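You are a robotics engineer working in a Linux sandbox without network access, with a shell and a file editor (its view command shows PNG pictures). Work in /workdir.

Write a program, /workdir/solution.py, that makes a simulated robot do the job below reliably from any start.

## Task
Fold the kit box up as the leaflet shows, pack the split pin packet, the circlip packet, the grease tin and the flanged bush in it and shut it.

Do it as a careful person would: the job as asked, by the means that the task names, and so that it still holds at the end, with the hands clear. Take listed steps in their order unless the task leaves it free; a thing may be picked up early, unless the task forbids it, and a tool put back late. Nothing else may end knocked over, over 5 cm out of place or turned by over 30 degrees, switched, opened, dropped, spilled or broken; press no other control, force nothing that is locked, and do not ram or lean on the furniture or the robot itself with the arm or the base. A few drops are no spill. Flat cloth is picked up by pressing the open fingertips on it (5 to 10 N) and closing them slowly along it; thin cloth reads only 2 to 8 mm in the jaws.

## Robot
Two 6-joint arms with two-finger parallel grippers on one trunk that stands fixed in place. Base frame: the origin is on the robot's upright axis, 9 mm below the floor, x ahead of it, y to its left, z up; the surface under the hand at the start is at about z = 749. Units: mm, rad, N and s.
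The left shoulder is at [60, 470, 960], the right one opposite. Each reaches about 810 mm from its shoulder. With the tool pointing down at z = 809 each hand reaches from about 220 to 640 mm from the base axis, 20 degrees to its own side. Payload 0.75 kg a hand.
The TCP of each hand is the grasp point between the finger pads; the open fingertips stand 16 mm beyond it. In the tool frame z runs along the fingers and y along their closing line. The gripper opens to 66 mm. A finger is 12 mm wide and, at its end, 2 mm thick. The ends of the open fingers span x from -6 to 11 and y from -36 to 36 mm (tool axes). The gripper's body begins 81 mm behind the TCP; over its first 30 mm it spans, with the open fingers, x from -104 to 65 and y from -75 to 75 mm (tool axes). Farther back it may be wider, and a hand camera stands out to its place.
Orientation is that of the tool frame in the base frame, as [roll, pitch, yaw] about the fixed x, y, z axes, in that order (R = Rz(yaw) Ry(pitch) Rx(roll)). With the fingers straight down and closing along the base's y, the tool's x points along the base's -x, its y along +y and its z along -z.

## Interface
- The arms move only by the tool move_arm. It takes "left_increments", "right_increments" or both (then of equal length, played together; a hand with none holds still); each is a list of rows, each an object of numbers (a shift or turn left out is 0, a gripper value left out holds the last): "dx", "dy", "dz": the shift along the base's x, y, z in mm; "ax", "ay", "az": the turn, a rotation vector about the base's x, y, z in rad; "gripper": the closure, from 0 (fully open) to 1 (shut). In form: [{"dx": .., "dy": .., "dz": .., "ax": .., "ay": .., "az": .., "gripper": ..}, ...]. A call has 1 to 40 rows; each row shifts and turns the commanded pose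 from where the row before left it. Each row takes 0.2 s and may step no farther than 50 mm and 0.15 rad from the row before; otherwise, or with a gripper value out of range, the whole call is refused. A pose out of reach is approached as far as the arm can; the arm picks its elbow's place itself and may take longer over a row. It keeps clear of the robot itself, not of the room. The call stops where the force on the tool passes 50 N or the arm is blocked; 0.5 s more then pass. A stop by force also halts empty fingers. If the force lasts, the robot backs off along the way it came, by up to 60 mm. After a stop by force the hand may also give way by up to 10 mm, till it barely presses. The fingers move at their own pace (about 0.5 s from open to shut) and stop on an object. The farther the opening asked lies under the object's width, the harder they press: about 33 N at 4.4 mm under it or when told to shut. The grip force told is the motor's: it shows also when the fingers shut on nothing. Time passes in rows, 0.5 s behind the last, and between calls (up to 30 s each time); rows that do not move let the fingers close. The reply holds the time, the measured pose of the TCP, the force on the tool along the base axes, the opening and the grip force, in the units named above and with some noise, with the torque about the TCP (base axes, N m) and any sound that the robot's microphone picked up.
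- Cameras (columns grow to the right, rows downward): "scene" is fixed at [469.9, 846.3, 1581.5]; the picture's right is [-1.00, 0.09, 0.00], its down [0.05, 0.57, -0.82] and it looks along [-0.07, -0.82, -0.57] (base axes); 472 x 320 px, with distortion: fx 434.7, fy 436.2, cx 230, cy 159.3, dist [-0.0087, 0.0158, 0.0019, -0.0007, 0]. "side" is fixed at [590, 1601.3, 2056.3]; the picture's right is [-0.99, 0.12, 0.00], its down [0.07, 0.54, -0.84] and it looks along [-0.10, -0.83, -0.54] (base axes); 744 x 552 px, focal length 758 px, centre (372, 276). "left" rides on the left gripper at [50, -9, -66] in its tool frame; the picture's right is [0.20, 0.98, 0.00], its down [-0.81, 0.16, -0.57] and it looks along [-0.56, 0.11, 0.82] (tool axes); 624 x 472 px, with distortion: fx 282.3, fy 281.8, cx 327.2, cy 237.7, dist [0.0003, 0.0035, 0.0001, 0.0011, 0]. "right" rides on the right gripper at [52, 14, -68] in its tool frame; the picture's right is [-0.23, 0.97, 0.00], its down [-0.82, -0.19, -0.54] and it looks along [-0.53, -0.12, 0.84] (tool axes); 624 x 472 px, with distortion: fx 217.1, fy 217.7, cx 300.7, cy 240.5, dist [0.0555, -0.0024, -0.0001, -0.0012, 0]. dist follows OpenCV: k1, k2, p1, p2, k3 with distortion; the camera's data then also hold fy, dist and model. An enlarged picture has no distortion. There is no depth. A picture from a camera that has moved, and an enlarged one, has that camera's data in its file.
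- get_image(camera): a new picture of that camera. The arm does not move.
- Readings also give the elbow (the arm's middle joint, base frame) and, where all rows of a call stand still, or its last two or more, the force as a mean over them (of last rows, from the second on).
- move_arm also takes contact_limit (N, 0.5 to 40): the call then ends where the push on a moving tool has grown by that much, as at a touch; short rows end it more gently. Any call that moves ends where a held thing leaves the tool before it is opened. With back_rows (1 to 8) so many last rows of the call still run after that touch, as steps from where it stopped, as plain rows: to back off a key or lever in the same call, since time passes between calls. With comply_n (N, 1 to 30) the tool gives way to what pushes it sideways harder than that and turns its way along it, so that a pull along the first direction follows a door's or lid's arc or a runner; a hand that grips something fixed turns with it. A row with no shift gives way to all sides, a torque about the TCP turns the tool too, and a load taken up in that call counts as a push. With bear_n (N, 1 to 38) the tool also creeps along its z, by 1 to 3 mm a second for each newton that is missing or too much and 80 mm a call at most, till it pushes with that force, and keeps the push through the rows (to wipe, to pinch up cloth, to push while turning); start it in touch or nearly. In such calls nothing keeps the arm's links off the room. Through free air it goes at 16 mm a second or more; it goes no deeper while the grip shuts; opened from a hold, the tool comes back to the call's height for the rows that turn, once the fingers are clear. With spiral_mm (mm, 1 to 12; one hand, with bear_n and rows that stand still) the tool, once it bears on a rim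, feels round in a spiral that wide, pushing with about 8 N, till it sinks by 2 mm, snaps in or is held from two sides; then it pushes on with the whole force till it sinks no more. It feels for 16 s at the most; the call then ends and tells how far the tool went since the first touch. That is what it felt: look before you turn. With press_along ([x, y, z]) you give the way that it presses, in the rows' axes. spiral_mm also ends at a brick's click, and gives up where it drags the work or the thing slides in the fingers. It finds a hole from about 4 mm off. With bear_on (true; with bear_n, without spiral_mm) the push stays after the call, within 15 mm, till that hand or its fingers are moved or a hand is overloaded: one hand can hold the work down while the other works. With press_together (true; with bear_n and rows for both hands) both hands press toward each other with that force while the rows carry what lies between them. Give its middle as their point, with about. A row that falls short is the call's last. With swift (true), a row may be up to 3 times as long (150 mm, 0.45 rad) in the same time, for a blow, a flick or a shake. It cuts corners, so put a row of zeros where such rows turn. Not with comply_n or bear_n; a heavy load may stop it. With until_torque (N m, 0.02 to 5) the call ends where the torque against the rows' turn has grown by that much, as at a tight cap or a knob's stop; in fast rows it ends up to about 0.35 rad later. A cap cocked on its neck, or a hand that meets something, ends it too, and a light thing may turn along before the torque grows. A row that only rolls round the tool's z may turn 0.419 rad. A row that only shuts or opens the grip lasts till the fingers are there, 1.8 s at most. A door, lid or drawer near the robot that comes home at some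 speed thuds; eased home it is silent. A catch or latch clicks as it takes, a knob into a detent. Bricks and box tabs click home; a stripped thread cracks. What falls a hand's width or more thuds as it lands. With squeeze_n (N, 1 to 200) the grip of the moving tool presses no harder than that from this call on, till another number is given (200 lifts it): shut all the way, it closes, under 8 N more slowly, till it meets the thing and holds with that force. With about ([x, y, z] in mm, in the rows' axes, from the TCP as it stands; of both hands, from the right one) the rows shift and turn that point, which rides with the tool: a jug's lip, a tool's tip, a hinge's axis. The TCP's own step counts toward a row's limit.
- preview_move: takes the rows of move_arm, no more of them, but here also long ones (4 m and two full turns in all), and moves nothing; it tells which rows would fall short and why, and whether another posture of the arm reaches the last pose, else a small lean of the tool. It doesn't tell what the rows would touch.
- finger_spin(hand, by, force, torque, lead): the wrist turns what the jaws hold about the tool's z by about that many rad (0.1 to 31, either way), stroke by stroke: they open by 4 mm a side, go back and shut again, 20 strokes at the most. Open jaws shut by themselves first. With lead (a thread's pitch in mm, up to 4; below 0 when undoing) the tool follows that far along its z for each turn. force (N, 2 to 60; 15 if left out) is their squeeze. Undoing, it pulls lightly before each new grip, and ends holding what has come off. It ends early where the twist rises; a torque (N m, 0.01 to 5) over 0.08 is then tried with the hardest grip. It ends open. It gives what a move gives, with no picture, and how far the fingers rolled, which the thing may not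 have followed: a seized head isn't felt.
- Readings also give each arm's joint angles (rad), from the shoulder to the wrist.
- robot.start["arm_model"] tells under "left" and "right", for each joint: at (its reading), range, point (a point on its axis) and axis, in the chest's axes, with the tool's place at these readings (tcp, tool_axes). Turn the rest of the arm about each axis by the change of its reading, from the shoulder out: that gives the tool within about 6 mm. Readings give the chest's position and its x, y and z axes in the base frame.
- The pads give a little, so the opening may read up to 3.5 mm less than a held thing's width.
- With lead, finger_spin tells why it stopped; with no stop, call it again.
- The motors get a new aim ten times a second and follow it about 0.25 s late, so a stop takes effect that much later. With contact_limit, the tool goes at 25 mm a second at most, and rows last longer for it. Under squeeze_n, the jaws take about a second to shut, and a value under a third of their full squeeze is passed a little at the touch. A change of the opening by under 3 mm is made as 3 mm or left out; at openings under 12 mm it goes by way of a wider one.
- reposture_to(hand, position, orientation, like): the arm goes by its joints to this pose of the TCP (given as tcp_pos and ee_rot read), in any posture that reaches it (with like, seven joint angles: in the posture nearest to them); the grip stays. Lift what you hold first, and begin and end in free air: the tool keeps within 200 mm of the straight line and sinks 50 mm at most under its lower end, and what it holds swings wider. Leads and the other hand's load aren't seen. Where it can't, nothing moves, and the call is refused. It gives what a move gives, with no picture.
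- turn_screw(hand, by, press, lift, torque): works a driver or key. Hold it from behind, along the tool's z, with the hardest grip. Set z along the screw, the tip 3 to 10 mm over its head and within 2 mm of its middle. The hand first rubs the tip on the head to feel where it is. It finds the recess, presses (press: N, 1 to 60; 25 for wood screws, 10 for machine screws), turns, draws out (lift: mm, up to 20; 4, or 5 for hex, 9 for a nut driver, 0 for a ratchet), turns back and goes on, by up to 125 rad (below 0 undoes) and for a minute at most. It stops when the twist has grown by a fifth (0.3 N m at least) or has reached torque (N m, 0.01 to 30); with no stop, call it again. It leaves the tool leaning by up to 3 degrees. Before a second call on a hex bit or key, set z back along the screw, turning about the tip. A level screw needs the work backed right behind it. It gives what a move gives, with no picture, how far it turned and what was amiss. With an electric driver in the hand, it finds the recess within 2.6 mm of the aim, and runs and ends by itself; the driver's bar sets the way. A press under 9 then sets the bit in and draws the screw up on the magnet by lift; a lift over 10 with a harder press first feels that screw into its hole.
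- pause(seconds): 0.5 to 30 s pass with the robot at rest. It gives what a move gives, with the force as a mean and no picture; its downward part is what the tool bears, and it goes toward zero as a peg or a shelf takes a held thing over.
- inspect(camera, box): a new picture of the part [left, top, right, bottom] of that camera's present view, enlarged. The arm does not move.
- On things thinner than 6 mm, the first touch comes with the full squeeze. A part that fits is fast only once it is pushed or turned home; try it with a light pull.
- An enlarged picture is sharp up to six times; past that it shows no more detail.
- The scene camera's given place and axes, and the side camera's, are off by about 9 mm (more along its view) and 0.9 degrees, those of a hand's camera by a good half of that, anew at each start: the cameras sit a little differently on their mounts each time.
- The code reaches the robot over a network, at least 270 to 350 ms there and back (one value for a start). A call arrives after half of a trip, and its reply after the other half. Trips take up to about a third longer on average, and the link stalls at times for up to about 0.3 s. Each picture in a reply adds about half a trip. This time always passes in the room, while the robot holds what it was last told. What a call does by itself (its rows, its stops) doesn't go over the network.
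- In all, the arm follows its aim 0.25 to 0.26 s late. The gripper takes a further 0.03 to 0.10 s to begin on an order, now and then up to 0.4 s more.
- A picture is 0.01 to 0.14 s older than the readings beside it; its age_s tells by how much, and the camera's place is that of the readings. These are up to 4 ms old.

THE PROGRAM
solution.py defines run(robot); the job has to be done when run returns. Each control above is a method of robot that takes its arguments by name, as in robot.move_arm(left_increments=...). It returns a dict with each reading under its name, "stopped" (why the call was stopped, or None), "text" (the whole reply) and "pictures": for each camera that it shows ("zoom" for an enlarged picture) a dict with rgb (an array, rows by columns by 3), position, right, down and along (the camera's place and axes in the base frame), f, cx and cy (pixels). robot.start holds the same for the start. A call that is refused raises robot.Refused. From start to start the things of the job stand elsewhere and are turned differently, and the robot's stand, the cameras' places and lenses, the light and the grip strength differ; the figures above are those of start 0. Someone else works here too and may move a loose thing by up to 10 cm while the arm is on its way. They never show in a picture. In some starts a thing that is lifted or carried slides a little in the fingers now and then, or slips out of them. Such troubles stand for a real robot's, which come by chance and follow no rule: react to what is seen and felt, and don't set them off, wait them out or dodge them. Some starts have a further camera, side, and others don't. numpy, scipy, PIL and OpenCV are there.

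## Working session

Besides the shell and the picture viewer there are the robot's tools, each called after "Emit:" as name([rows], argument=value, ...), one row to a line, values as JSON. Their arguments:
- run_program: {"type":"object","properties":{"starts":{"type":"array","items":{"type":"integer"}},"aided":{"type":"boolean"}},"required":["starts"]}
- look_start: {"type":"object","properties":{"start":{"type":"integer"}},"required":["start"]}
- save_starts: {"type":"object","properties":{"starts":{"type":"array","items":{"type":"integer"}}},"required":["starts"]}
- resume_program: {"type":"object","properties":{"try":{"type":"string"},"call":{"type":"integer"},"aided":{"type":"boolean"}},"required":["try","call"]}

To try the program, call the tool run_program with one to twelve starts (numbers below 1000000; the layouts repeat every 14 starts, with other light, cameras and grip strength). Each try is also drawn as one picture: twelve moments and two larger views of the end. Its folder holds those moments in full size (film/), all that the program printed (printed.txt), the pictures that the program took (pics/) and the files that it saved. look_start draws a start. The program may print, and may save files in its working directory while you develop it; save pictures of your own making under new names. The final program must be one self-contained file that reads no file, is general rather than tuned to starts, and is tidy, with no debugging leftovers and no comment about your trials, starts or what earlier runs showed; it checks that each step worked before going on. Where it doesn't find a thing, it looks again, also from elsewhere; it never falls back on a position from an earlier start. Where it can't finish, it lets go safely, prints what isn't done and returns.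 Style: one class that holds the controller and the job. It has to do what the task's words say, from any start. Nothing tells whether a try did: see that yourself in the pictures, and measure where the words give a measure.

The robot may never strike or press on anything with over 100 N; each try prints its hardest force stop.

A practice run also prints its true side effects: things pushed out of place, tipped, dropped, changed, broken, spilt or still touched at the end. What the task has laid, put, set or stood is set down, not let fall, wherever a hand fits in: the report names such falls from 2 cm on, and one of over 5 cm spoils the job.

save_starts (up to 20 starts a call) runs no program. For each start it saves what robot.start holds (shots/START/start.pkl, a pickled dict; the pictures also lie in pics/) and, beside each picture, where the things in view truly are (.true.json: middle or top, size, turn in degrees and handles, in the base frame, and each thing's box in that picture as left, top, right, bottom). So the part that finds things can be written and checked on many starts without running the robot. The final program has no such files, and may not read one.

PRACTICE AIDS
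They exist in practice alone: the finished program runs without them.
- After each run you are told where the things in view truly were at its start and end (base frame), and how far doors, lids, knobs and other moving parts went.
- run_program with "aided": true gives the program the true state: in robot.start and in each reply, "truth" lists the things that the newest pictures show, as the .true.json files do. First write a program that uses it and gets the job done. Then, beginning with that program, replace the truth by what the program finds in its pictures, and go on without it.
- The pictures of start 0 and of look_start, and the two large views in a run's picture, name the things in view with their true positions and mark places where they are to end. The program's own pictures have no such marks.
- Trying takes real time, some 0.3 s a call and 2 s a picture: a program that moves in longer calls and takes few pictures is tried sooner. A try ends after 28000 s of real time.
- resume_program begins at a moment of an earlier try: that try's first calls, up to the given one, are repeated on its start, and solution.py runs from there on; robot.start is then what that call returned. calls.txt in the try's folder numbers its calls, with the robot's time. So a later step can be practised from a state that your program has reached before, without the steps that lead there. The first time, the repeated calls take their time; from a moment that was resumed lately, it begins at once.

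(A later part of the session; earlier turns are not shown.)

```bash
cd /workdir; sed -n 420,720p dev/job.py
```

```text
        stages[:, 1] -= np.maximum(stages.sum(1) - 170, 0)
        points = [49.2 * ray(a) + 7 * ray(b) + 17 * ray(c) - 2 * ray(c + 90) for a, b, c in stages.cumsum(1)]
        points.insert(0, points[0] + (36 * ray(14) if front < 25 else 20 * ray(30)))

        def path(along, first, more, slant, twist):
            leans = np.interp([point[0] for point in points], (-25, 70), (first + more, first))
            tips = [self.crease('front', along) @ pose(rz(rad(twist)), point) @ held(-OPEN / 2 * ray(-lean), lean, 1, slant)
                    for point, lean in zip(points, leans)]
            return [raised(tips[0], 50), *tips]
        options = ranked(costs((-85, -60), .1, -85), costs(range(30, 56, 5), .2, 40), costs((0, 10, 20), .1),
                         costs(range(-30, 21, 10), .1), costs((0, -15, -30), .1))
        options = [option for option in options if sum(option[1][1:3]) <= 60]
        spots = {(x, y): abs(x + 20) / 40 + y / 5 for x in (-50, -20, 20, 50) for y in (10, 25, 40)}
        hook = self.hooking(86, self.swept(LEFT, path(-85, 45, 10, -10, -30)[-1:], OPEN))
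        folds = [dict(zip(FRONT, stage)) for stage in stages[::2]]
        tips = path(*self.team_up(LEFT, path, options, OPEN, spots, FRONT, folds, OPEN, [NOTHING] * len(points) + [self.swept(RIGHT, hook[:3], HOOK)]))[1:]
        self.reach(LEFT, tips[0], OPEN)
        pushes = [force * self.crease('front')[:3, :3] @ ray(angle + 135) for force, angle in zip((0, 2, 4, 4, 4, 4), stages[:, 0])]
        self.move(LEFT, *tips[1:4], speed=25, push=pushes[:3])
        self.tell('front', LEFT, RIGHT)
        self.move(LEFT, *tips[4:], speed=30, push=pushes[3:] + [-6 * EZ])
        for turn_number in range(4):
            self.tell('front', LEFT, RIGHT)
            self.look(dict(zip(FRONT, stages[-1])))
            if 81 < self.fold['front'] < 89 or turn_number == 3:
                break
            step = np.clip(49.2 * (ray(self.fold['front']) - ray(85))[0], -8, 14)
            self.move(LEFT, pose(place=step * self.box[:3, 1]) @ self.wanted(LEFT), speed=20)

    def lean_on(self, spots, overhang, skew, rigid=None):
        """The pose in which the back of the left hand's shut fingers lies on a wall's top edge."""
        def path(spot, lean, swivel, roll):
            place = put(self.box, spot)
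            axes = self.pointing(LEFT, place, lean, swivel, roll + swivel)
            ahead = unit(axes[:, 2] * [1, 1, 0])
            tip = pose(axes, place + overhang * ahead + (2 - overhang * np.tan(rad(67.4 - lean))) * EZ)
            return [tip, raised(tip, 40)]
        options = []
        for cost, option in ranked(spots, costs(range(40, 61, 5), .2, 43), costs(range(-60, 61, 10), .05), costs((90, -90))):
            inward = -np.sign(option[0][0]) * EX if abs(option[0][0]) > 95 else EY
            square = unit(path(*option)[0][:2, 2]) @ (self.box[:3, :3] @ inward)[:2]
            if square > np.cos(rad(skew)):
                options.append((cost + 5 * (1 - square), option))
        return path(*self.choose(LEFT, path, sorted(options), 0, rigid))[0]

    def hooking(self, front, rigid=None):
        """The right hand's way down over the front wall, which takes the inner wall along."""
        outside = (49.2 * ray(front))[0] + 7 - HOOK / 2

        def path(flip, along, slant, twist):
            return [self.crease('front', along) @ pose(rz(rad(twist))) @ held((x, 0, z), lean, flip, slant) for x, z, lean in (
                (outside, 62, -11), (outside, 40, -11), (3 - HOOK / 2, 13, -11), (-5, 11, -11), (-7, 11, -1))]
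        options = ranked(FLIPS, costs((40, 55, 70), .1, 55), costs((-10, 0, 10, 20), .2), costs((0, 8, -8), .4))
        options = [option for option in options if option[1][1] + option[1][2] <= 80]
        return path(*self.choose(RIGHT, path, options, HOOK, rigid))

    def hook(self):
        """The right hand rolls the inner wall down and pinches it; the left presses its tabs home."""
        self.lift(RIGHT)
        self.look({name: self.fold[name] for name in FRONT})
        if self.fold['front'] < 72:
            raise RuntimeError('the front wall is not up')
        tips = self.hooking(min(self.fold['front'], 87))
        self.squeeze, self.clicked = 200, False
        self.reach(RIGHT, raised(tips[0], 10), HOOK)
        self.move(RIGHT, *tips[:3], speed=15, push=[(0, 0, -8), (0, 0, -8), (0, 0, -3)])
        self.tell('hook', RIGHT)
        self.move(LEFT, backed(raised(self.wanted(LEFT), 15), 50), push=(0, 0, 0))
        self.move(RIGHT, tips[3], speed=20, width=0, push=(0, 0, -1))
        self.tell('hook', RIGHT)
        self.move(RIGHT, tips[4], speed=20)
        self.check_grip(RIGHT, 7, 24)
        self.squeeze = 6
        self.move(RIGHT)
        self.look({'front': 90, 'top': 68, 'inner': 111, ('front ear', 1): 90, ('front ear', -1): 90})
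        self.press(LEFT, self.lean_on({(x, -63.5, 54): abs(x + 55) / 10 for x in (-70, -55)}, 15, 50), 0, 12)
        for force, squeeze in ((20, 6), (26, 6), (12, 30), (26, 4)):
            self.tell('ridge', LEFT, RIGHT)
            self.move(LEFT, push=-force * EZ)
            if self.clicked:
                break
            self.squeeze = squeeze
            self.move(RIGHT, push=(8 - force) * EZ)
        self.move(RIGHT, width=14, push=(0, 0, 0), free=False)
        self.tell('ridge', LEFT, RIGHT)
        if not (self.clicked or self.dry):
            raise RuntimeError('the tabs did not click')
        self.move(RIGHT, width=30, free=False)
        self.move(RIGHT, backed(self.wanted(RIGHT), 60))
        self.lift(LEFT)
        self.look(LOCKED)
        if self.fold['front'] > 78:
            self.fold.update(LOCKED)
            self.fast = set(LOCKED)

    def carry(self, target):
        """Slides the box to a new place by one of its walls."""
        def path(name, along, flip, slant):
            angle = self.fold[name]
            grip = inv(self.box) @ self.crease(name, along) @ held(28 * ray(angle) - 3.5 * (name == 'front') * EX, 90 - angle, flip, slant)
            tips = [blend(self.box, target, share) @ grip for share in np.linspace(0, 1, 5)]
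            return [raised(tips[0], 50), *tips, raised(tips[-1], 50)]
        walls = {name: 0 for name in (('side', 1), ('side', -1), 'front') if self.fold[name] > 60} or {('wing', 1): 0}
        options = ranked(walls, costs((0, 30) if ('wing', 1) in walls else (-40, 0, 40), .02), FLIPS, costs(range(-30, 31, 15), .1))
        tips = path(*self.choose(RIGHT, path, options, 30, card=self.card_cloud([*walls, *FRONT, ('front ear', 1), ('front ear', -1)])))
        self.squeeze = 20
        self.reach(RIGHT, tips[1], 36)
        self.move(RIGHT, width=0, free=False)
        self.check_grip(RIGHT, .9, 16)
        self.move(RIGHT, *tips[2:-1], speed=50, free=False)
        self.tell('carried', RIGHT)
        self.move(RIGHT, width=36, free=False)
        self.move(RIGHT, tips[-1])
        self.look(place=target)

    def hold_wall(self):
        if not self.pressing(LEFT):
            self.clear(RIGHT)
            self.press(LEFT, self.lean_on({(-100, y, 50.7): abs(y - 20) / 8 for y in (-20, 0, 20)}, 15, 68), 0, 20)

    def fold_wing(self, name):
        alongs = costs((0, 14, 28), .1, 14)
        self.mind_platform([{name: 25}])
        self.clear(LEFT)
        if self.fold[name] < 17:
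            self.prise(name, 40.8, alongs)
        if 17 <= self.fold[name] < 65:
            self.let_back(name, *self.bend(name, 40.8, 138, alongs), 138, 4)
        if self.fold[name] >= 65:
            self.flatten(name, alongs)

    def flatten(self, name, alongs):
        """With one finger standing on the lid, the other presses a wing flat so that it will stand square."""
        leans, widths = (20, 29, 33, 32, 22, 5), (OPEN, 54, 41, 31, 23, 20)

        def path(*way):
            return [self.span(name, -46, lean, width, *way) for lean, width in zip(leans, widths)]
        tips = path(*self.choose(RIGHT, path, ranked(FLIPS, alongs, costs(range(-20, 21, 10), .2)), 20, card=self.card_cloud([name])))
        self.squeeze = 200
        self.press(RIGHT, tips[0], OPEN, 16)
        self.tell('stood', RIGHT)
        self.move(RIGHT, *tips, speed=10, width=widths)
        self.tell('flat', RIGHT)
        self.wait(5)
        self.move(RIGHT, *tips[::-1], speed=20, width=widths[::-1], push=-8 * EZ)
        self.lift(RIGHT, 70)
        self.look({name: 99})

    def raise_back(self):
        alongs = costs((-50, -25, 0, 25, 50), .03)
        self.hold_wall()
        if self.fold['flap'] < 17:
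            self.prise('flap', 40.1, alongs)
        if self.fold['flap'] < 17:
            return
        stages = ((0, 0, 60), (12, 8, 48), (30, 12, 44), (50, 12, 42), (68, 12, 42), (85, 14, 42))
        (flip, along, slant), radius = self.bend('flap', 40.1, 98, alongs, [dict(zip(('back', 'lid', 'flap'), stage)) for stage in stages])
        tips = [self.crease('flap', along, {'back': back, 'lid': lid}) @ held(radius * ray(flap) + 3 * EX, 90 - flap, flip, slant)
                for back, lid, flap in stages]
        pulls = [force * self.crease('back')[:3, :3] @ ray(stage[0] + 30) for force, stage in zip((3, 4, 3, 1, 0, 0), stages)]
        for tip, pull in zip(tips, pulls):
            self.move(RIGHT, tip, speed=45, push=pull, free=False)
            self.snap('b', at=(0, 120, 60), r=200)
            self.tell('back', RIGHT)
        self.wait(3)
        self.move(RIGHT, *tips[-2:2:-1], speed=50, free=False)
        self.move(RIGHT, width=30, free=False)
        self.move(RIGHT, backed(self.wanted(RIGHT), 45))
        self.lift(LEFT)
        self.look({'back': 40, 'lid': 4, 'flap': 48})

    def lower_lid(self):
        start = np.array([self.fold['back'], self.fold['lid']])
        stages = [*np.linspace(start, (82, 18), 5), (89, 27), (89, 40), (89, 54)]

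        def path(along, rake, lean, roll):
            tips, hinge = [], self.crease('back', along)
            for back, total in np.cumsum(stages, 1):
                tilt, normal = np.interp(total, (45, 100), (rake, 0)), ray(total - 90)
                point = 133.5 * ray(total) + 15 * ray(-tilt) - 25 * ray(90 - tilt)
                point += max(1.5 + 5 * normal[0] - point @ normal, 0) * normal
                tips.append(pose(turn(rad(tilt) * hinge[:3, 1]) @ self.pointing(RIGHT, hinge[:3, 3], lean, 0, roll),
                                 put(hinge, 49.2 * ray(back) + point)))
            return [pose(place=25 * hinge[:3, 0]) @ tips[0], *tips]
        options = ranked(costs((60, 75), .1, 75), costs((30, 20), .4, 30), costs((0, 10, 20), .2, 10), costs(range(-135, 136, 45), .01))
        guide = self.lean_on({(x, -63, 53): abs(x + 55) / 10 for x in (-65, -55)}, 10, 35, self.things)
        tips = path(*self.choose(RIGHT, path, options, 0, self.swept(LEFT, [guide], 0)))
        self.reach(RIGHT, tips[0], 0)
        self.press(LEFT, guide, 0, 12)
        self.mark('behind')
        for a, b in ((1, 6), (6, 9)):
            self.move(RIGHT, *tips[a:b], speed=40, push=-self.box[:3, 1])
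            self.tell('lid', RIGHT)
        self.move(LEFT, push=(0, 0, 0), free=False)
        self.move(LEFT, raised(self.wanted(LEFT), 10), backed(raised(self.wanted(LEFT), 10), 60), speed=40)
        self.look({'back': 89, 'lid': 50, 'flap': 42, ('back ear', 1): 90, ('back ear', -1): 90})
        if self.fold['back'] + self.fold['lid'] < 125:
            raise RuntimeError('the lid did not come along')

    def tuck(self, most=108):
        lid, flap, width = self.fold['lid'], self.fold['flap'], 50
        stages = [(lid, flap - 25), (lid + 2, flap + 10), (59, 80), (63, 96), (67, most), (72, most - 2), (78, most - 6)]

        def path(along, lean, slant):
            points = [49.2 * ray(a) + 133.5 * ray(b) + 24 * ray(c) + 2.5 * ray(c - 90)
                      for a, b, c in np.cumsum([(90, *stage) for stage in stages], 1)]
            return [self.crease('back', along) @ held(point + width / 2 * ray(lean), -lean, -1, slant) for point in points]
        options = ranked(costs((-60, -40, -20), .05), costs(range(30, 61, 5), .2, 45), costs(range(-30, 31, 10), .1))
        way = self.choose(LEFT, path, options, width)
        tips = path(*way)
        self.reach(LEFT, tips[0], width, 15)
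        self.move(LEFT, tips[1], speed=20, push=-1.5 * EZ)
        self.tell('took', LEFT)
        self.lift(RIGHT, 30)
        self.tell('took', LEFT)
        self.look()

        def behind(flip, twist):
            rake = 8
            tip = self.crease('back', way[0]) @ pose(rz(np.pi / 2 + rad(twist)), (13, 0, -1)) @ held((0, 0, 0), 0, flip, -rake)
            return [tip, raised(tip, 60)]
        stop = behind(*self.choose(RIGHT, behind, ranked(FLIPS, costs((0,)))))[0]
        self.reach(RIGHT, pose(place=14 * self.box[:3, 1] + 6 * EZ) @ stop, OPEN)
        self.move(RIGHT, raised(stop, 6), speed=20, free=False)
        self.move(RIGHT, stop, speed=15, push=-20 * EZ)
        self.tell('stop', RIGHT)
        self.look()
        self.snap('c', at=(0, 0, 50), r=150)
        self.mark('stop')
        tips = path(*way)
        for tip, force in zip(tips[2:], (3, 5, 6, 6, 5)):
            self.move(LEFT, tip, speed=20, push=force * self.crease('back')[:3, :3] @ ray(-25))
            self.tell('tuck', LEFT)
            if norm((self.tip(LEFT) - tip)[:3, 3]) > 22:
                raise RuntimeError('the lid is stuck')
        self.snap('c', at=(0, 0, 50), r=150)
        self.move(LEFT, backed(tips[-1], 15), speed=20, push=(0, 0, 0), free=False)
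        self.tell('tuck', LEFT)
        self.move(LEFT, backed(tips[-1], 80))
        self.fold.update(lid=79, flap=97)
        self.away(LEFT)
        self.mark('tucked')
        self.move(RIGHT, pose(place=14 * self.box[:3, 1] + 6 * EZ) @ stop, speed=20, push=(0, 0, 0), free=False)
        self.look()

    def press_lid(self):
        def path(lean, roll):
            places = [put(self.box, (20, -48, z)) for z in (100, 54)]
            return [pose(self.pointing(RIGHT, place, lean, 0, roll), place) for place in places]
        tips = path(*self.choose(RIGHT, path, ranked(costs((0, 10, 20), .2), costs(range(-135, 136, 45), .01)), 0))
        self.reach(RIGHT, tips[0], 0)
        self.move(RIGHT, tips[1], speed=25, push=-4 * EZ)
        self.tell('shut', RIGHT)
        self.wait(5)
        self.lift(RIGHT, 120)
        self.look({'back': 89, 'lid': 91, 'flap': 86})

    def fold_front(self):
        self.push_front()
        self.hook()

    def shut(self):
        if not self.dry and not self.attempt:
            self.log('full', [self.hover(RIGHT, put(self.box, (0, 0, 0)), 230)])
        self.clear(LEFT)
        self.lower_lid()
        self.tuck()
        self.press_lid()

    # ------------------------------------------------------------------ where the box is to lie

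    def rehearse(self, action, box):
        """The least room that the hands would have in an action with the box at this place."""
        double = copy.copy(self)
        double.dry, double.spare, double.box, double.fold = True, 18, box, dict(self.fold)
        double.goal, double.width = {hand: self.parked(hand) for hand in HANDS}, dict(self.width)
        double.push = dict.fromkeys(HANDS, np.zeros(3))
        try:
            action(double)
        except RuntimeError as error:
            self.why = str(error)
            return -np.inf
        return double.spare

    def margins(self, boxes, points):
        """For points of the box at several places: their distances from all that bounds the work."""
        spots = np.einsum('nij,kj->nki', boxes[:, :3, :3], points) + boxes[:, None, :3, 3]
        margins = {hand: -norm((spots - self.shoulder[hand])[..., :2], axis=2) for hand in HANDS}
        for name, frame, half in (('tray', self.tray, TRAY[:2] + 4), ('leaflet', self.leaflet @ pose(place=150 * EY), (210, 150))):
            outside = np.abs(put(inv(frame), spots)[..., :2]) - half
            margins[name] = norm(np.maximum(outside, 0), axis=2) + np.minimum(outside.max(2), 0)
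        return dict(margins, platform=spots[..., 0], edge=put(inv(self.edge), spots)[..., 1])

    def shortfall(self, boxes, wishes):
        return norm([np.zeros(len(boxes))] + [np.maximum(limit - self.margins(boxes, np.array([(x, y, 0)]))[kind][:, 0], 0)
                                              for kind, x, y, limit in wishes], axis=0)

    def crowding(self, boxes, gap):
        frames = self.frames(self.fold)
        points = np.concatenate([put(frames[name], np.linspace((*a, 0), (*b, 0), int(norm(np.subtract(a, b)) / 23) + 1, False))
                                 for name, (*_, ring) in PANELS.items() for a, b in zip(ring, ring[1:] + ring[:1])])
```

```bash
cd /workdir; sed -n 720,990p dev/job.py; cat dev/dbg.py
```

```text
                                 for name, (*_, ring) in PANELS.items() for a, b in zip(ring, ring[1:] + ring[:1])])
        margins = self.margins(boxes, points)
        worst = np.max([(gap - margins['tray']) * (points[:, 2] < 22), gap - margins['leaflet'], -40 - margins['edge'],
                        (170 - margins['platform']) * (points[:, 2] > 15)], axis=(0, 2))
        return np.maximum(worst, 0)

    def best_place(self, steps):
        """Where the box should lie for the first of these steps, and if it can be, for the next ones too."""
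        action, wishes = steps[0][1:3]
        best = self.rehearse(action, self.box) + 2 - self.shortfall(self.box[None], wishes)[0] / 8, self.box
        self.tried = [round(max(best[0], -99))]
        if best[0] > 6:
            return self.box
        boxes = np.array([pose(rz(rad(yaw)), (x, y, self.box[2, 3])) for x in range(230, 460, 12)
                          for y in range(-380, 0, 12) for yaw in range(-170, -84, 5)])
        cost = self.shortfall(boxes, wishes) + self.apart(boxes, self.box) / 25
        cost += sum(.25 * .75 ** k * np.minimum(self.shortfall(boxes, step[2]), 40) for k, step in enumerate(steps[1:5]))
        boxes, cost = boxes[cost < cost.min() + 110], cost[cost < cost.min() + 110]
        cost += self.crowding(boxes, 18) ** 2 / 8
        boxes, cost = boxes[cost.argsort()[:400]], np.sort(cost)[:400]
        cost += 3 * np.max([self.crowding(np.array([blend(self.box, box, share) for box in boxes]), 0) for share in (.3, .6)], 0)
        least = cost.min()
        for count in range(20):
            box, loss = boxes[cost.argmin()], (cost.min() - least) / 8
            if best[0] > 6 - loss - count / 2 or np.isinf(loss):
                break
            room = self.rehearse(action, box)
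            self.tried.append((round(cost.min()), round(max(room, -99))))
            best = max(best, (min(room, 8) - loss, box), key=lambda entry: entry[0])
            cost[self.apart(boxes, box) < 20] = np.inf
        return best[1]

    @staticmethod
    def apart(boxes, box):
        return norm((boxes - box)[..., :2, 3], axis=-1) + 150 * norm((boxes - box)[..., :2, 0], axis=-1)

    def relocate(self, target):
        for _ in range(4):
            gap = self.apart(self.box, target)
            if gap < 12:
                return
            self.note('move to', target[:2, 3], round(deg(heading(target))), self.tried)
            self.clear(LEFT)
            if max(self.fold['side', 1], self.fold['side', -1], self.fold['wing', 1]) > 60:
                self.carry(target)
            else:
                self.shift(target)
                if self.apart(self.box, target) > max(.6 * gap, 25):
                    self.fold_wing(('wing', 1))

    def map_things(self, tray=True):
        """The points that the hands keep clear of."""
        self.things = put(self.leaflet, [LEAFLET * [x, up, up] for x in np.linspace(-1, 1, 19) for up in np.linspace(0, 1, 14)])
        if tray:
            filled = np.r_[border(TRAY, 10)[0] + 9 * EZ, lattice([(-84, 84), (-102, 102), (18, 18)], 21)]
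            self.things = np.r_[self.things, put(self.tray, filled)]

    def survey(self):
        shots = [self.shoot(hand) for hand in HANDS]
        self.park(LEFT)
        self.find_blank()
        shots += self.calibrate()
        self.take_stock(shots)

    def take_stock(self, shots):
        for shot in shots:
            shot['pose'] = self.tip_at(shot['name'], shot['q']) @ inv(TIP) @ self.mount[shot['name']]
        taken = [(put(self.box, (0, y, 0)), 185) for y in (-100, 0, 100, 200)]
        self.leaflet, self.tray = self.find_leaflet(shots), self.find_tray(shots, self.box[:3, 3], 550, taken)
        if self.leaflet is None or self.tray is None:
            raise RuntimeError('the tray or the leaflet is not to be seen')
        if self.tray[:3, 0] @ self.box[:3, 0] < 0:
            self.tray = self.tray @ pose(rz(np.pi))
        self.edge = pose(rz(heading(self.box + self.tray + self.leaflet)), put(self.box, (0, -178, 0)))
        self.parts, self.packed = [], {}
        self.map_things()

    # ------------------------------------------------------------------ packing

    def on_tray(self, shot):
        return self.find_parts(shot, raised(self.tray, TRAY_FLOOR), lambda grid: (np.abs(grid) < TRAY + 2).all(2))

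    def hover(self, hand, place, distance):
        def path(lean, roll):
            return [backed(pose(self.pointing(hand, place, lean, 0, roll), place), distance)]
        self.clear(OTHER[hand])
        options = ranked(costs(range(0, 41, 5), .2), costs(range(-90, 91, 45), .02))
        self.reach(hand, path(*self.choose(hand, path, options))[0], OPEN, 0)
        return self.shoot(hand)

    def scan(self):
        place = self.tray[:3, 3]
        shot = self.hover(min(HANDS, key=lambda hand: norm(place - self.shoulder[hand])), place, 270)
        self.log('scan', [shot])
        tray = self.find_tray([shot], place, 300)
        self.tray = self.tray if tray is None else tray
        self.parts = sorted(self.on_tray(shot), key=lambda part: (not part['round'], -part['sides'][1]))
        if not self.parts:
            raise RuntimeError('no part is to be seen')
        self.note('scan', round(self.share, 2), [(part['frame'][:2, 3].round(), part['sides'].round(), part['round']) for part in self.parts])

    @staticmethod
    def part_cloud(part):
        ring = border(part['sides'] / 2, 4)[0]
        return put(part['frame'], (unit(ring) * part['sides'][1] / 2 if part['round'] else ring) + PART_HEIGHT * EZ)

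    def ferry(self, part, slot, hands):
        """The hand, and its poses, that best take a part from where it lies to its place in the box."""
        others = [self.part_cloud(other) for other in [*self.parts[1:], *self.packed.values()]]
        card, plans, spare = np.concatenate([self.card_cloud(), *others]), [], self.spare

        def opening(skew):
            return min((part['sides'][0] + 12) / np.cos(rad(skew)) + abs(skew) / 6, OPEN)

        def take(twist, skew, tilt, lean):
            tip = part['frame'] @ pose(rz(rad(twist + skew))) @ held((0, 0, 0), tilt, 1, lean)
            ends = put(inv(self.tray) @ tip, [(x, y * opening(skew), 0) for x in (-6, 6) for y in (-.5, .5)])
            outside = (np.abs(ends) - TRAY)[:, :2].max(1)
            ground = np.where((-11 < outside) & (outside < 20), 11, TRAY_FLOOR * (outside < 0))
            tip = raised(tip, max((ground + 2 - ends[:, 2]).max(), 5))
            return [tip, backed(tip, 90), raised(tip, 70)]

        def leave(twist, tilt, lean):
            tip = self.box @ pose(rz(rad(twist)), (*SLOTS[slot], CARD)) @ held((0, 0, 7 + abs(tilt) / 4), tilt, 1, lean)
            return [tip, raised(tip, 70)]
        twists, skews = (range(0, 360, 30), (0,)) if part['round'] else ((0, 180), range(-24, 25, 12))
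        grips = ranked(costs(twists), costs(skews, .3), costs(range(-15, 16, 5), .6), costs(range(-40, 41, 5), .2))
        for hand in hands:
            self.spare, rigid = 18, self.arm_cloud(OTHER[hand], self.parked(OTHER[hand]))
            try:
                _, skew, tilt, lean = first = self.choose(hand, take, grips, opening(0), rigid, card)
                turns = (0, -15, 15, -30, 30, -45, 45) if part['round'] else (0, -6, 6)
                options = ranked({half + twist + skew / 2: abs(twist) / turns[-1] for half in (0, 180) for twist in turns},
                                 costs(range(tilt - 10, tilt + 11, 5), .5, tilt), costs(range(lean - 20, lean + 21, 5), .3, lean))
                start, end = take(*first)[0], leave(*self.choose(hand, leave, options, opening(0) - 6, rigid, card))[0]
            except RuntimeError:
                continue
            low = put(end @ inv(start) @ part['frame'], border(part['sides'] / 2, 10)[0])[:, 2].min() - self.box[2, 3] - CARD
            plans.append((self.spare - np.abs(first[1:]) @ (.3, .6, .2), self.spare, hand, start, raised(end, -low), opening(skew)))
        if not plans:
            raise RuntimeError('no hand can take the part to the box')
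        _, least, *plan = max(plans, key=lambda plan: plan[0])
        self.spare = min(spare, least)
        return plan

    def holds(self, hand):
        return self.now[hand + '_gripper_width'] > 20

    def pack(self):
        part = self.parts[0]
        slot = min((k for k in range(len(SLOTS)) if k not in self.packed), key=lambda k: (k < 2) != part['round'])
        self.map_things(tray=False)
        hand, take, leave, width = self.ferry(part, slot, HANDS)
        if self.dry:
            return
        self.clear(OTHER[hand])
        self.squeeze = 12 if part['round'] else 6
        self.reach(hand, backed(take, 90), OPEN, 0)
        shot = self.shoot(hand)
        self.log('near', [shot])
        near = [seen for seen in self.on_tray(shot) if seen['whole'] and norm((seen['frame'] - part['frame'])[:3, 3]) < 15]
        if not near:
            self.parts = []
            raise RuntimeError('the part is not where it was')
        part = dict(near[0], round=part['round'], frame=pose(part['frame'][:3, :3], near[0]['frame'][:3, 3]) if part['round'] else near[0]['frame'])
        self.note('part', part['frame'][:2, 3], part['sides'])
        hand, take, leave, width = self.ferry(part, slot, [hand])
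        self.reach(hand, raised(take, 25), width, 0)
        self.move(hand, take, speed=30, free=False)
        self.move(hand, width=0, free=False)
        self.wait(1)
        self.tell('grip', hand)
        if self.holds(hand):
            self.move(hand, raised(take, 30), speed=50)
            self.reach(hand, raised(leave, 22), 0)
        if not self.holds(hand):
            self.parts = []
            raise RuntimeError('the part is not in the fingers')
        grip = self.now[hand + '_gripper_width']
        self.move(hand, leave, speed=20, push=-2 * EZ)
        self.tell('laid', hand)
        self.move(hand, width=grip + 8, push=(0, 0, 0), free=False)
        self.move(hand, raised(leave, 70), speed=60)
        self.log('laid', [self.shoot(hand)])
        self.packed[slot] = dict(part, frame=self.box @ pose(place=(*SLOTS[slot], CARD)))
        self.parts.pop(0)

    # ------------------------------------------------------------------ the whole job

    def let_go(self):
        """Frees the hands, last the one that holds the box down."""
        for hand in sorted(HANDS, key=self.pressing):
            width = min(self.now[hand + '_gripper_width'] + (15 if self.fast or hand == LEFT else OPEN), OPEN)
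            for way in (backed(raised(self.tip(hand), 25), 35), raised(self.tip(hand), 50)):
                try:
                    self.move(hand, self.tip(hand), push=(0, 0, 0), free=False)
                    self.move(hand, raised(self.wanted(hand), 5), width=width, free=False)
                    self.move(hand, way, speed=40)
                    break
                except (RuntimeError, self.robot.Refused) as error:
                    print(f'letting go: {error}')

    def review(self):
        """Takes the hands away and sees anew how the box stands."""
        self.let_go()
        self.map_things()
        self.look()
        for hand in HANDS:
            self.clear(hand)
        shots = self.glance() + [self.hover(RIGHT, put(self.box, (0, 60, 30)), 240)]
        self.refit(shots)

    def work(self):
        """Goes on with the first step that is not done, and returns the names of those left."""
        steps, tries, upset = self.steps(), [], False
        while True:
            try:
                if upset:
                    self.review()
                left = [step for step in steps if not step[3]()]
                if not left or tries.count(left[0][0]) == 4:
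                    return [step[0] for step in left]
                name, action = left[0][:2]
                self.attempt, upset = tries.count(name), False
                tries.append(name)
                self.begin(steps.index(left[0]), name)
                if action is type(self).pack and not self.parts:
                    self.scan()
                self.relocate(self.best_place(left))
                action(self)
                self.map_things()
            except (RuntimeError, self.robot.Refused) as error:
                print(f'{tries[-1]}: {error}')
                if upset:
                    return [step[0] for step in steps if not step[3]()]
                upset = True

    def steps(self):
        """The job: for each step its name, its action, where it wants the box, and its check."""
        def panel(name, action, angle, *wishes):
            return (f"fold the {'right' if name[1] > 0 else 'left'} {name[0]}", lambda job: action(job, name), wishes,
                    lambda: self.fold[name] > angle)
        kind = type(self)
        return [
            panel(('side', 1), kind.fold_side, 68, ('platform', 150, 10, 225), ('platform', 146, -128, 190), (RIGHT, 0, 0, -500)),
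            panel(('side', -1), kind.fold_side, 68, (RIGHT, -150, 0, -565), ('tray', -150, 0, 40), ('platform', 110, -128, 190)),
            panel(('back ear', 1), kind.fold_ear, 62, ('platform', 110, 68, 280), ('platform', -80, -100, 280), (LEFT, -80, -100, -650)),
            panel(('back ear', -1), kind.fold_ear, 62, (RIGHT, -110, 68, -530), ('platform', -80, -100, 290), (LEFT, -80, -100, -650)),
            panel(('front ear', 1), kind.fold_ear, 62, ('platform', 110, -68, 272), (LEFT, -80, -100, -670)),
            panel(('front ear', -1), kind.fold_ear, 62, (RIGHT, -110, -68, -530), ('platform', -40, -160, 280), (LEFT, -80, -160, -650)),
            ('crease the front wall', kind.start_front,
             [('platform', 96, -165, 194), ('platform', -120, -200, 280), ('edge', 0, -175, 0), (RIGHT, 0, -145, -565), (LEFT, -85, -150, -675)],
             lambda: sum(self.fold[name] for name in FRONT) > 24),
            ('lock the front wall', kind.fold_front,
             [('platform', 96, -165, 198), ('platform', -120, -200, 245), (LEFT, -80, 0, -755), (RIGHT, 40, -70, -540)],
             lambda: 'front' in self.fast),
            panel(('wing', 1), kind.fold_wing, 87, ('platform', 138, 200, 260), (RIGHT, 0, 200, -440), ('leaflet', 138, 200, 70)),
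            panel(('wing', -1), kind.fold_wing, 87, (RIGHT, -138, 200, -560), ('tray', -138, 200, 40), ('leaflet', -138, 200, 70)),
            ('raise the back wall', kind.raise_back,
             [(RIGHT, 0, 294, -560), ('leaflet', 0, 294, 70), (LEFT, -100, 0, -690), (LEFT, -400, 0, -740)],
             lambda: self.fold['back'] + self.fold['lid'] > 33),
            *[(f'pack part {count} of 4', kind.pack, [(LEFT, 0, 0, -670)] * (norm(self.tray[:2, 3] - self.shoulder[RIGHT][:2]) > 640).item(),
               lambda count=count: len(self.packed) >= count) for count in (1, 2, 3, 4)],
            ('shut the lid', kind.shut, [(LEFT, -55, -63, -680), ('platform', -55, -180, 230), (RIGHT, 0, 200, -520)],
             lambda: self.fold['back'] + self.fold['lid'] > 174)]
"""Development helpers: state snapshots for resume_program, truth printing."""
import pickle,numpy as np,cv2,os,glob
from core import *
np.set_printoptions(suppress=True,linewidth=200,precision=1)
NAMES={'front wall':'front','wall top':'top','inner wall':'inner','back wall':'back','lid':'lid','lid flap':'flap'}
for w,s in HANDS.items():
    NAMES.update({w+' side':('side',s),w+' front ear':('front ear',s),w+' back ear':('back ear',s),w+' lid wing':('wing',s)})
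def short(k): return k if isinstance(k,str) else 'LR'[k[1]>0]+''.join(w[0] for w in k[0].split())
class Spy:
    def __init__(s,robot): s.r=robot;s.start=robot.start;s.Refused=robot.Refused;s.n=0;s.last=robot.start;s.trace=[]
    def __getattr__(s,name):
        def f(**k):
            s.n+=1;s.last=getattr(s.r,name)(**k)
            s.trace.append((s.n,name,{a:b for a,b in s.last.items() if a!='pictures'}))
            for a in s.last['text'].splitlines():
                if any(w in a.lower() for w in('sound','hear','micro','click','thud')): print('  SOUND',s.n,a[:200])
            return s.last
        return f
class Dbg:
    def truth(s): return {t['name']:t for t in s.robot.last.get('truth',[])}
    def true_fold(s): return {NAMES[n[8:]]:t['now'] for n,t in s.truth().items() if n[8:] in NAMES}
    def true_box(s):
        b=s.truth().get('kit box');return None if b is None else pose(rz(rad(b['yaw'])),np.array(b['centre'])-[0,0,1.5])
    def note(s,*a):
        if not s.dry or s.__dict__.get('loud'): print('  ',*a)
    def tell(s,tag,*hands):
        if s.dry: return
        o=f'[{s.robot.n}] {tag}:';b=s.truth().get('kit box')
        if b: d=inv(s.box)@s.__dict__.get("off",np.eye(4))@s.true_box();o+=' box%s y%.0f t%s'%(d[:3,3].round().astype(int),deg(np.arctan2(d[1,0],d[0,0])),b['tilt'])
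        old=s.__dict__.setdefault('told',{});new={k:v for k,v in s.true_fold().items() if abs(v-old.get(k,0))>1.5};old.update(new)
        o+=' '+' '.join(f'{short(k)}={v:.0f}' for k,v in sorted(new.items(),key=lambda x:short(x[0])))
        for h in hands: o+=f" | {h[0]} {put(inv(s.box),s.tip(h)[:3,3])} e{s.box[:3,:3].T@(s.tip(h)-s.wanted(h))[:3,3]} F{(s.box[:3,:3].T@s.now[h+'_force']).round().astype(int)} w{s.now[h+'_gripper_width']:.0f} g{s.now[h+'_grasp_force']:.0f}"
        print(' '.join(o.split()),flush=True)
    def mark(s,name):
        if s.dry: return
        pickle.dump(({k:v for k,v in s.__dict__.items() if k!='robot'},s.robot.n),open(f'state_{name}.pkl','wb'));print('MARK',name,s.robot.n,flush=True)
    @classmethod
    def restore(cls,robot,run,name):
        s=cls.__new__(cls);d,n=pickle.load(open(f'/workdir/runs/{run}/state_{name}.pkl','rb'));s.__dict__.update(d);s.robot=Spy(robot);s.robot.n=n;s.__dict__.pop('last',0);return s
    def snap(s,tag,cam='scene',at=(0,0,30),r=130):
        if s.dry: return
        sh=s.shoot(cam) if cam in HANDS else s.shoot(cam,put(s.box,at),r);cv2.imwrite(f'v{s.robot.n:03d}_{tag}.png',sh['rgb'][...,::-1]);return sh
    def at(s,p,z=(0,0,-1),y=(1,0,0)):
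        z=unit(z);x=unit(np.cross(y,z));return s.box@pose(np.c_[x,np.cross(z,x),z],p)
    def to(s,h,T,width=None):
        q=s.joints_for(h,T,None);print('  q',h,np.round(q,2).tolist());s.swing(h,q,width)
    def play(s,tracks,free=True):
        super().play(tracks,free)
        if s.dry: return
        with open('lag.pkl','ab') as f:
            for h in tracks:
                q=s.joints(h);ax,pt,T=s.chain(h,q);J=np.cross(ax,(T@TIP)[:3,3]-pt)*1e-3
                pickle.dump(dict(n=s.robot.n,h=h,q=q,e=q-s.solve(h,s.aim[h],q)-s.lag_terms(h,q,0*q)@s.lag[h],d=s.drift[h].copy(),t=J@s.now[h+'_force'],p=s.push[h]),f)
    def upright(s,h,p,bend=.6):
        P=put(s.box,p);d=s.box[:3,:3].T@unit((s.shoulder[h]-P)*[1,1,0])
        for a in range(0,80,3):
            z=lean(a,d)
            if s.joints_for(h,s.at(p,z,np.cross(d,EZ)),None)[2]>bend: return z,np.cross(d,EZ)
def guarded(f):
    def run(robot):
        import sys
        out=sys.stdout;sys.stdout=open('full.txt','w')
        inner(robot)
        sys.stdout.close();sys.stdout=out
        print(''.join([l[:160] for l in open('full.txt') if not l.startswith((' ','[','MARK','STEP','blank','calib'))][-4:]))
    def inner(robot):
        try: f(robot)
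        except Exception as e:
            import traceback;print('ERROR',repr(e),[(x.name,x.lineno) for x in traceback.extract_tb(e.__traceback__)][1:])
    return run
def lean(a,d=(1,0,0)): return -np.cos(rad(a))*EZ-np.sin(rad(a))*unit(d)
from job import *
class X(Dbg,Job):
    trust=True
    def log(s,tag,shots,**k):
        S=[{**{a:b for a,b in x.items() if a not in('tan','hue','light','rgb','free')},'png':cv2.imencode('.png',np.dstack([x['rgb'],x['free'].astype('u1')]))[1]} for x in shots]
        pickle.dump(dict(shots=S,box=s.box,fold=dict(s.fold),tray=s.tray,things=s.truth(),off=s.__dict__.get('off'),**k),open(f'log_{s.robot.n:04d}_{tag}.pkl','wb'))
    def shoot(s,*a,**k):
        sh=super().shoot(*a,**k);s.__dict__.setdefault('T',{}).update(s.truth());return sh
    def fine_box(s,T):
        F={NAMES[n[8:]]:t['now'] for n,t in T.items() if n[8:] in NAMES};fr=s.frames({**s.fold,**F});A=[];B=[]
        if 'kit box' in T: A.append((0,0));B.append(T['kit box']['centre'][:2])
        for n,t in T.items():
            k=NAMES.get(n[8:]);p=k
            while p and p!='floor' and p in F: p=PANELS[p][0]
            if k and p=='floor': A.append(put(fr[PANELS[k][0]],(*PANELS[k][1],1.5))[:2]);B.append(t['pivot'][:2])
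        if len(A)<3: return None,F
        A=np.array(A)@[1,1j];B=np.array(B)@[1,1j];a=np.angle(((B-B.mean())*np.conj(A-A.mean())).sum());c=B.mean()-A.mean()*np.exp(1j*a)
        return pose(rz(a),(c.real,c.imag,s.box[2,3])),F
    def true_box(s):
        b=s.truth().get('kit box');return None if b is None else pose(rz(rad(b['yaw'])),(*b['centre'][:2],s.box[2,3]+b['centre'][2]-s.__dict__.setdefault('z0',b['centre'][2])))
    def anchor(s): s.off=s.box@inv(s.fine_box(s.T)[0]);s.true_box()
    def look(s,expect=(),place=None):
        s.fold.update(expect)
        if place is not None: s.box=place
        if s.dry: return
        shots=s.glance();B,F=s.fine_box(s.T);B=None if B is None else s.off@B
        s.log('look',shots,expect=dict(expect),B=B,F=F)
        share,doubt=s.fit(shots,list(expect));s.judge('look %.2f'%share,B,F)
    def glance(s): s.T={};return super().glance()
    def refit(s,shots):
        B,F=s.fine_box(s.T);B=None if B is None else s.off@B
        s.log('review',shots,expect={},B=B,F=F);super().refit(shots);s.judge('review',B,F)
    def judge(s,o,B,F):
        if B is not None:
            d=inv(B)@s.box
            if s.apart(B,s.box)>5:
                o+=' BADPOSE %s %.1f'%(d[:2,3],deg(heading(d)))
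                if not s.trust: s.box=B
        for k,v in F.items():
            if abs(v-s.fold[k])>6 and k not in s.fast:
                o+=' BAD %s %.0f/%.0f'%(short(k),s.fold[k],v)
                if not s.trust: s.fold[k]=v
        s.robot.last=dict(s.robot.last,truth=list(s.T.values()));s.tell(o)
    def begin(s,k,name):
        print('STEP',k,name,'t=%.0f'%s.now['t'],'call',s.robot.n,flush=True)
        pickle.dump(({k:v for k,v in s.__dict__.items() if k!='robot'},s.robot.n),open(f'state_{s.robot.n}.pkl','wb'))
        if k>=s.__dict__.get('last',99): raise SystemError('enough')
    def go(s):
        left=s.work()
        if left: print('FAILED',left[0]);return
        for h in HANDS: s.clear(h)
        s.mark('end');s.look();print('DONE',{short(k):round(v) for k,v in s.true_fold().items()})
R,L='right','left'
```

```bash
cd /workdir; cat dev/see.py
```

```text
from core import *

TRAY = np.array([93.0, 112.0, 13.0])                   # half its sides along the rim, and the rim's height
TRAY_FLOOR, PART_HEIGHT = 3.5, 17.5
LEAFLET = np.array([210.0, 155.0, 265.0])              # half its width, and its top edge from its foot
SHAPES = {('front', 'top', 'inner'): ((0, 0, 0), (0, 30, 8), (25, 45, 10), (52, 50, 15), (52, 60, 50), (52, 45, 105), (90, 86, 94)),
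          ('back', 'lid', 'flap'): ((0, 0, 0), (0, 0, 45), (20, 10, 48), (40, 6, 48), (40, 25, 55), (5, 25, 55), (45, 45, 55),
                                    (89, 75, 95), (89, 91, 86))}
CORNERS = (np.repeat(range(len(PANELS)), 12),
           np.concatenate([np.c_[np.resize(panel[3], (12, 2)), [CARD / 2] * 12] for panel in PANELS.values()]))


def border(half, step):
    """Points round a rectangle, and the way out at each."""
    rows = [(side * half[k] * way + along * np.cross(way, EZ), side * way)
            for k, way in enumerate((EX, EY)) for side in (1, -1)
            for along in np.linspace(6 - half[1 - k], half[1 - k] - 6, int(2 * half[1 - k] / step))]
    return np.array(rows).transpose(1, 0, 2)


class See(Core):
    fast = ()

    def find_leaflet(self, shots):
        """The middle of the leaflet's foot, by its bright border and its dark drawings."""
        marks = [(x, 4, 0, -1) for x in range(-200, 201, 20)]
        marks += [(210 * side, up, side, 0) for side in (1, -1) for up in (17, 50, 85, 145, 230)] * 2
        marks += [(x, up, 0, way) for x in range(60, 141, 20) for up, way in ((17, 1), (85, -1))]
        marks += [(middle + side * half, up, -side, 0) for side in (1, -1) for middle, half, up in (
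            (100, 48, 50), (-100, 56, 50), (-52, 34, 145), (50, 30, 145), (150, 45, 145), (-150, 42, 230))]
        x, up, *ways = np.array(marks, float).T
        level = self.box[2, 3] * EZ
        share, place = self.search(shots, 'light', .04, np.c_[x, up / 2, up * .866] + level, np.c_[(*ways, 0 * x)],
                                   ((0, 1200), (-1000, 600)), rad(np.arange(-210, -20, 2.5)), 8)
        self.share = share
        return place @ pose(place=level) if share > .3 else None

    def find_tray(self, shots, about, reach, taken=()):
        points, ways = border(TRAY, 10)
        points, ways, level = np.r_[points + 4 * ways, points - 4 * ways], np.r_[-ways, ways], self.box[2, 3] * EZ
        points += level + 11 * EZ
        _, place = self.search(shots, 'light', .015, points, ways, np.add.outer(about[:2], (-reach, reach)),
                               rad(np.arange(0, 180, 3)), 4, taken=taken)
        share, place = self.search(shots, 'light', .015, points, ways, np.add.outer(place[:2, 3], (-170, 170)),
                                   heading(place) + rad(np.arange(-3, 3.1)), 2.5, taken=taken)
        self.share = share
        return place @ pose(place=level) if share > .2 else None

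    def find_parts(self, shot, ground, zone):
        """The footprints of the parts that lie on a plain ground, where `zone` holds."""
        grid = lattice([(-240, 240)] * 2 + [(0, 0)], 1).reshape(481, 481, 3)
        zone, solid, hidden = zone(grid), 1, False
        for height in (1, PART_HEIGHT):
            local = put(inv(shot['pose']) @ ground, grid + height * EZ)
            spots = self.pixels(shot, local).astype('f4')
            sight = cv2.remap(shot['free'], spots, None, cv2.INTER_NEAREST) > .99
            if (sight & zone).sum() < 5000:
                return []
            view = np.log(cv2.GaussianBlur(cv2.remap(shot['rgb'], spots, None, cv2.INTER_LINEAR), (0, 0), .8) + 15.)
            view -= np.median(view[sight & zone], 0)
            for _ in range(3):
                plain = sight & zone & (np.ptp(view, axis=2) < .15) & (np.abs(view.mean(2)) < .25)
                view -= (grid + EZ) @ np.linalg.lstsq((grid + EZ)[plain], view[plain], rcond=None)[0]
            odd = (np.ptp(view, axis=2) / .25) ** 2 + (np.maximum(view.mean(2), 0) / .25) ** 2 > 1
            odd = cv2.morphologyEx((odd & sight & zone).astype('u1'), cv2.MORPH_CLOSE, np.ones((5, 5)))
            cv2.fillPoly(odd, cv2.findContours(odd, cv2.RETR_EXTERNAL, cv2.CHAIN_APPROX_NONE)[0], 1)
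            solid, hidden = solid & odd, hidden | ~sight
        solid = cv2.morphologyEx(solid, cv2.MORPH_OPEN, cv2.getStructuringElement(cv2.MORPH_ELLIPSE, (9, 9)))
        hidden, parts = cv2.dilate(hidden.astype('u1'), np.ones((5, 5))), []
        self.solid = solid
        for ring in cv2.findContours(solid, cv2.RETR_EXTERNAL, cv2.CHAIN_APPROX_NONE)[0]:
            ring = ring[:, 0, ::-1]
            middle, sides, angle = cv2.minAreaRect(ring.astype('f4') - 240)
            if 28 < min(sides) < 58 and max(sides) < 82:
                parts.append(dict(frame=ground @ pose(rz(rad(angle + 90 * (sides[0] > sides[1]))), (*middle, 0)),
                                  sides=np.sort(sides), whole=not hidden[tuple(ring.T)].any(),
                                  round=cv2.contourArea(cv2.convexHull(ring)) < .86 * sides[0] * sides[1]))
        return parts

    # ------------------------------------------------------------------ the half folded box

    def locate(self, shots, skip, reach, step):
        """Searches round the box's last place for where its rims fit best."""
        moves = lattice([(-reach, reach)] * 2 + [(-reach, reach)], step)
        boxes = np.array([self.box @ pose(rz(a / 160), (x, y, 0)) for x, y, a in moves])
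        score = -norm(moves, axis=1) / reach * .1
        for shot in shots:
            owner, flat, outward, alone = self.rims(shot, self.box, self.fold, 2)
            keep, frames, views = alone & ~np.isin(owner, skip), self.frames(self.fold), inv(shot['pose']) @ boxes
            inner, outer = (self.pixels(shot, self.folded(frames, owner, flat + way * outward)[keep] @ views[:, :3, :3].transpose(0, 2, 1)
                                        + views[:, None, :3, 3]) for way in (-step, step))
            score += (np.clip(sample(shot['hue'], inner) - sample(shot['hue'], outer), -.06, .06)
                      * sample(shot['free'], inner) * sample(shot['free'], outer)).sum(1)
        self.box = boxes[score.argmax()]

    def shadow(self, shot, fold):
        """The card's outline in a picture of a quarter of the size."""
        mask, view = np.zeros(shot['free'][::4, ::4].shape, 'u1'), inv(shot['pose']) @ self.box
        spots = self.pixels(shot, put(view, self.folded(self.frames(fold), *CORNERS)))
        for ring in np.clip(4 * spots, -1e5, 1e5).astype('i4').reshape(len(PANELS), -1, 2):
            cv2.fillConvexPoly(mask, cv2.convexHull(ring), 1, shift=4)
        return mask > 0

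    def tint(self, shot):
        """For each pixel of that size: its area in square cm, counted against the card where it lacks the card's colour."""
        hue, free, inside = shot['hue'][::4, ::4], shot['free'][::4, ::4] > .99, self.shadow(shot, self.fold)
        if min((free & inside).sum(), (free & ~inside).sum()) < 200:
            return 0 * hue
        card, ground = np.percentile(hue[free & inside], 60), np.percentile(hue[free & ~inside], 40)
        area = (.4 * norm(shot['pose'][:3, 3] - put(self.box, (0, 0, 25))) / shot['f']) ** 2
        return free * min(area, .2) * np.clip((4 * hue - 2 * card - 2 * ground) / max(card - ground, .06), -1, 1)

    def evidence(self, shots, fold):
        """How well the pictures bear these folds out, by the card's rims and its outline."""
        finds = [self.match(shot, self.box, fold, 2.5, 2) for shot in shots]
        return sum(2 * np.minimum(found['strength'] / 8, 1).sum() - .7 * len(found['sought'])
                   + .5 * shot['tint'][self.shadow(shot, fold)].sum() for shot, found in zip(shots, finds))

    def refine(self, shots, spread, reaches):
        """Fits the box's place and folds to the rims; returns the share found and each fold's uncertainty."""
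        box, fold = self.box, np.array([self.fold[name] for name in CREASES])
        scale = np.r_[.05, 8, 8, [spread[name] for name in CREASES], [1.2] * 3 * len(shots)]

        def errors(x):
            y = x * scale
            self.box, self.fold = box @ pose(rz(y[0]), (*y[1:3], 0)), dict(zip(CREASES, fold + y[3:3 + len(fold)]))
            frames = self.frames(self.fold)
            parts = [self.misses(shot, found, pose(place=slip) @ inv(shot['pose']) @ self.box, frames)
                     for shot, found, slip in zip(shots, finds, y[3 + len(fold):].reshape(-1, 3))]
            gaps = np.concatenate(parts) / reach * 3
            return np.r_[np.sign(gaps) * np.sqrt(np.log1p(gaps ** 2)) * .7, x]
        x = np.zeros(len(scale))
        for reach in reaches:
            finds = [self.match(shot, self.box, self.fold, reach) for shot in shots]
            fit = least_squares(errors, x, max_nfev=8)
            x = fit.x
            rest = errors(x)[:-len(x)]
        doubt = np.sqrt(np.diag(inv(fit.jac.T @ fit.jac))) * scale
        return (np.abs(rest) < .8).sum() / (sum(len(found['sought']) for found in finds) + 30), dict(zip(CREASES, doubt[3:]))

    def fit(self, shots, changed):
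        """The box's place and folds from pictures, where the creases named may be far from their guess."""
        moving = set(changed)
        for name in CREASES:
            if PANELS[name][0] in moving:
                moving.add(name)
        skip, start = [k for k, name in enumerate(PANELS) if name in moving], (self.box, self.fold)
        for reach, step in ((24, 4), (126, 7)):
            self.box, self.fold = start
            self.locate(shots, skip, reach, step)
            self.refine(shots, dict.fromkeys(CREASES, .5), (6, 3))
            for shot in shots:
                shot['tint'] = self.tint(shot)
            for name in sorted(changed, key=CREASES.index) + [name for name in CREASES if name not in self.fast]:
                guess, rate = start[1][name], .12 if name in changed else .3
                angles = {self.fold[name], *np.arange(0, max(guess + 25, 30 * (name in changed)), 5 if name in changed else 8.)}
                self.fold = max(({**self.fold, name: angle} for angle in angles),
                                key=lambda fold: self.evidence(shots, fold) - rate * min(abs(fold[name] - guess), 30)
                                - 4 * (name not in changed and fold[name] != self.fold[name]))
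            loose = [name for name in CREASES if name in changed or abs(self.fold[name] - start[1][name]) > 3]
            share, doubt = self.refine(shots, {name: 8 if name in loose else 1 for name in CREASES}, (5, 3, 2))
            if share > .35:
                break
        self.fold = {name: start[1][name] if name in self.fast else angle * (angle > 3.5) for name, angle in self.fold.items()}
        return share, doubt

    def refit(self, shots):
        """As fit, for a box that may have sprung into any of its usual shapes."""
        self.fit(shots, ())
        for names, shapes in SHAPES.items():
            if names[0] not in self.fast:
                self.fold = max([self.fold] + [{**self.fold, **dict(zip(names, shape))} for shape in shapes],
                                key=lambda fold: self.evidence(shots, fold))
                self.fit(shots, names)

    def glance(self):
        middle = put(self.box, (0, 50, 25))
        shots = [self.shoot(camera, middle, 240) for camera in self.fixed]
        for hand in HANDS:
            if unit(put(inv(self.tip(hand) @ inv(TIP) @ self.mount[hand]), middle))[2] > .3 and norm((self.tip(hand)[:3, 3] - middle)[:2]) < 330:
                shots.append(self.shoot(hand))
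        return shots
```

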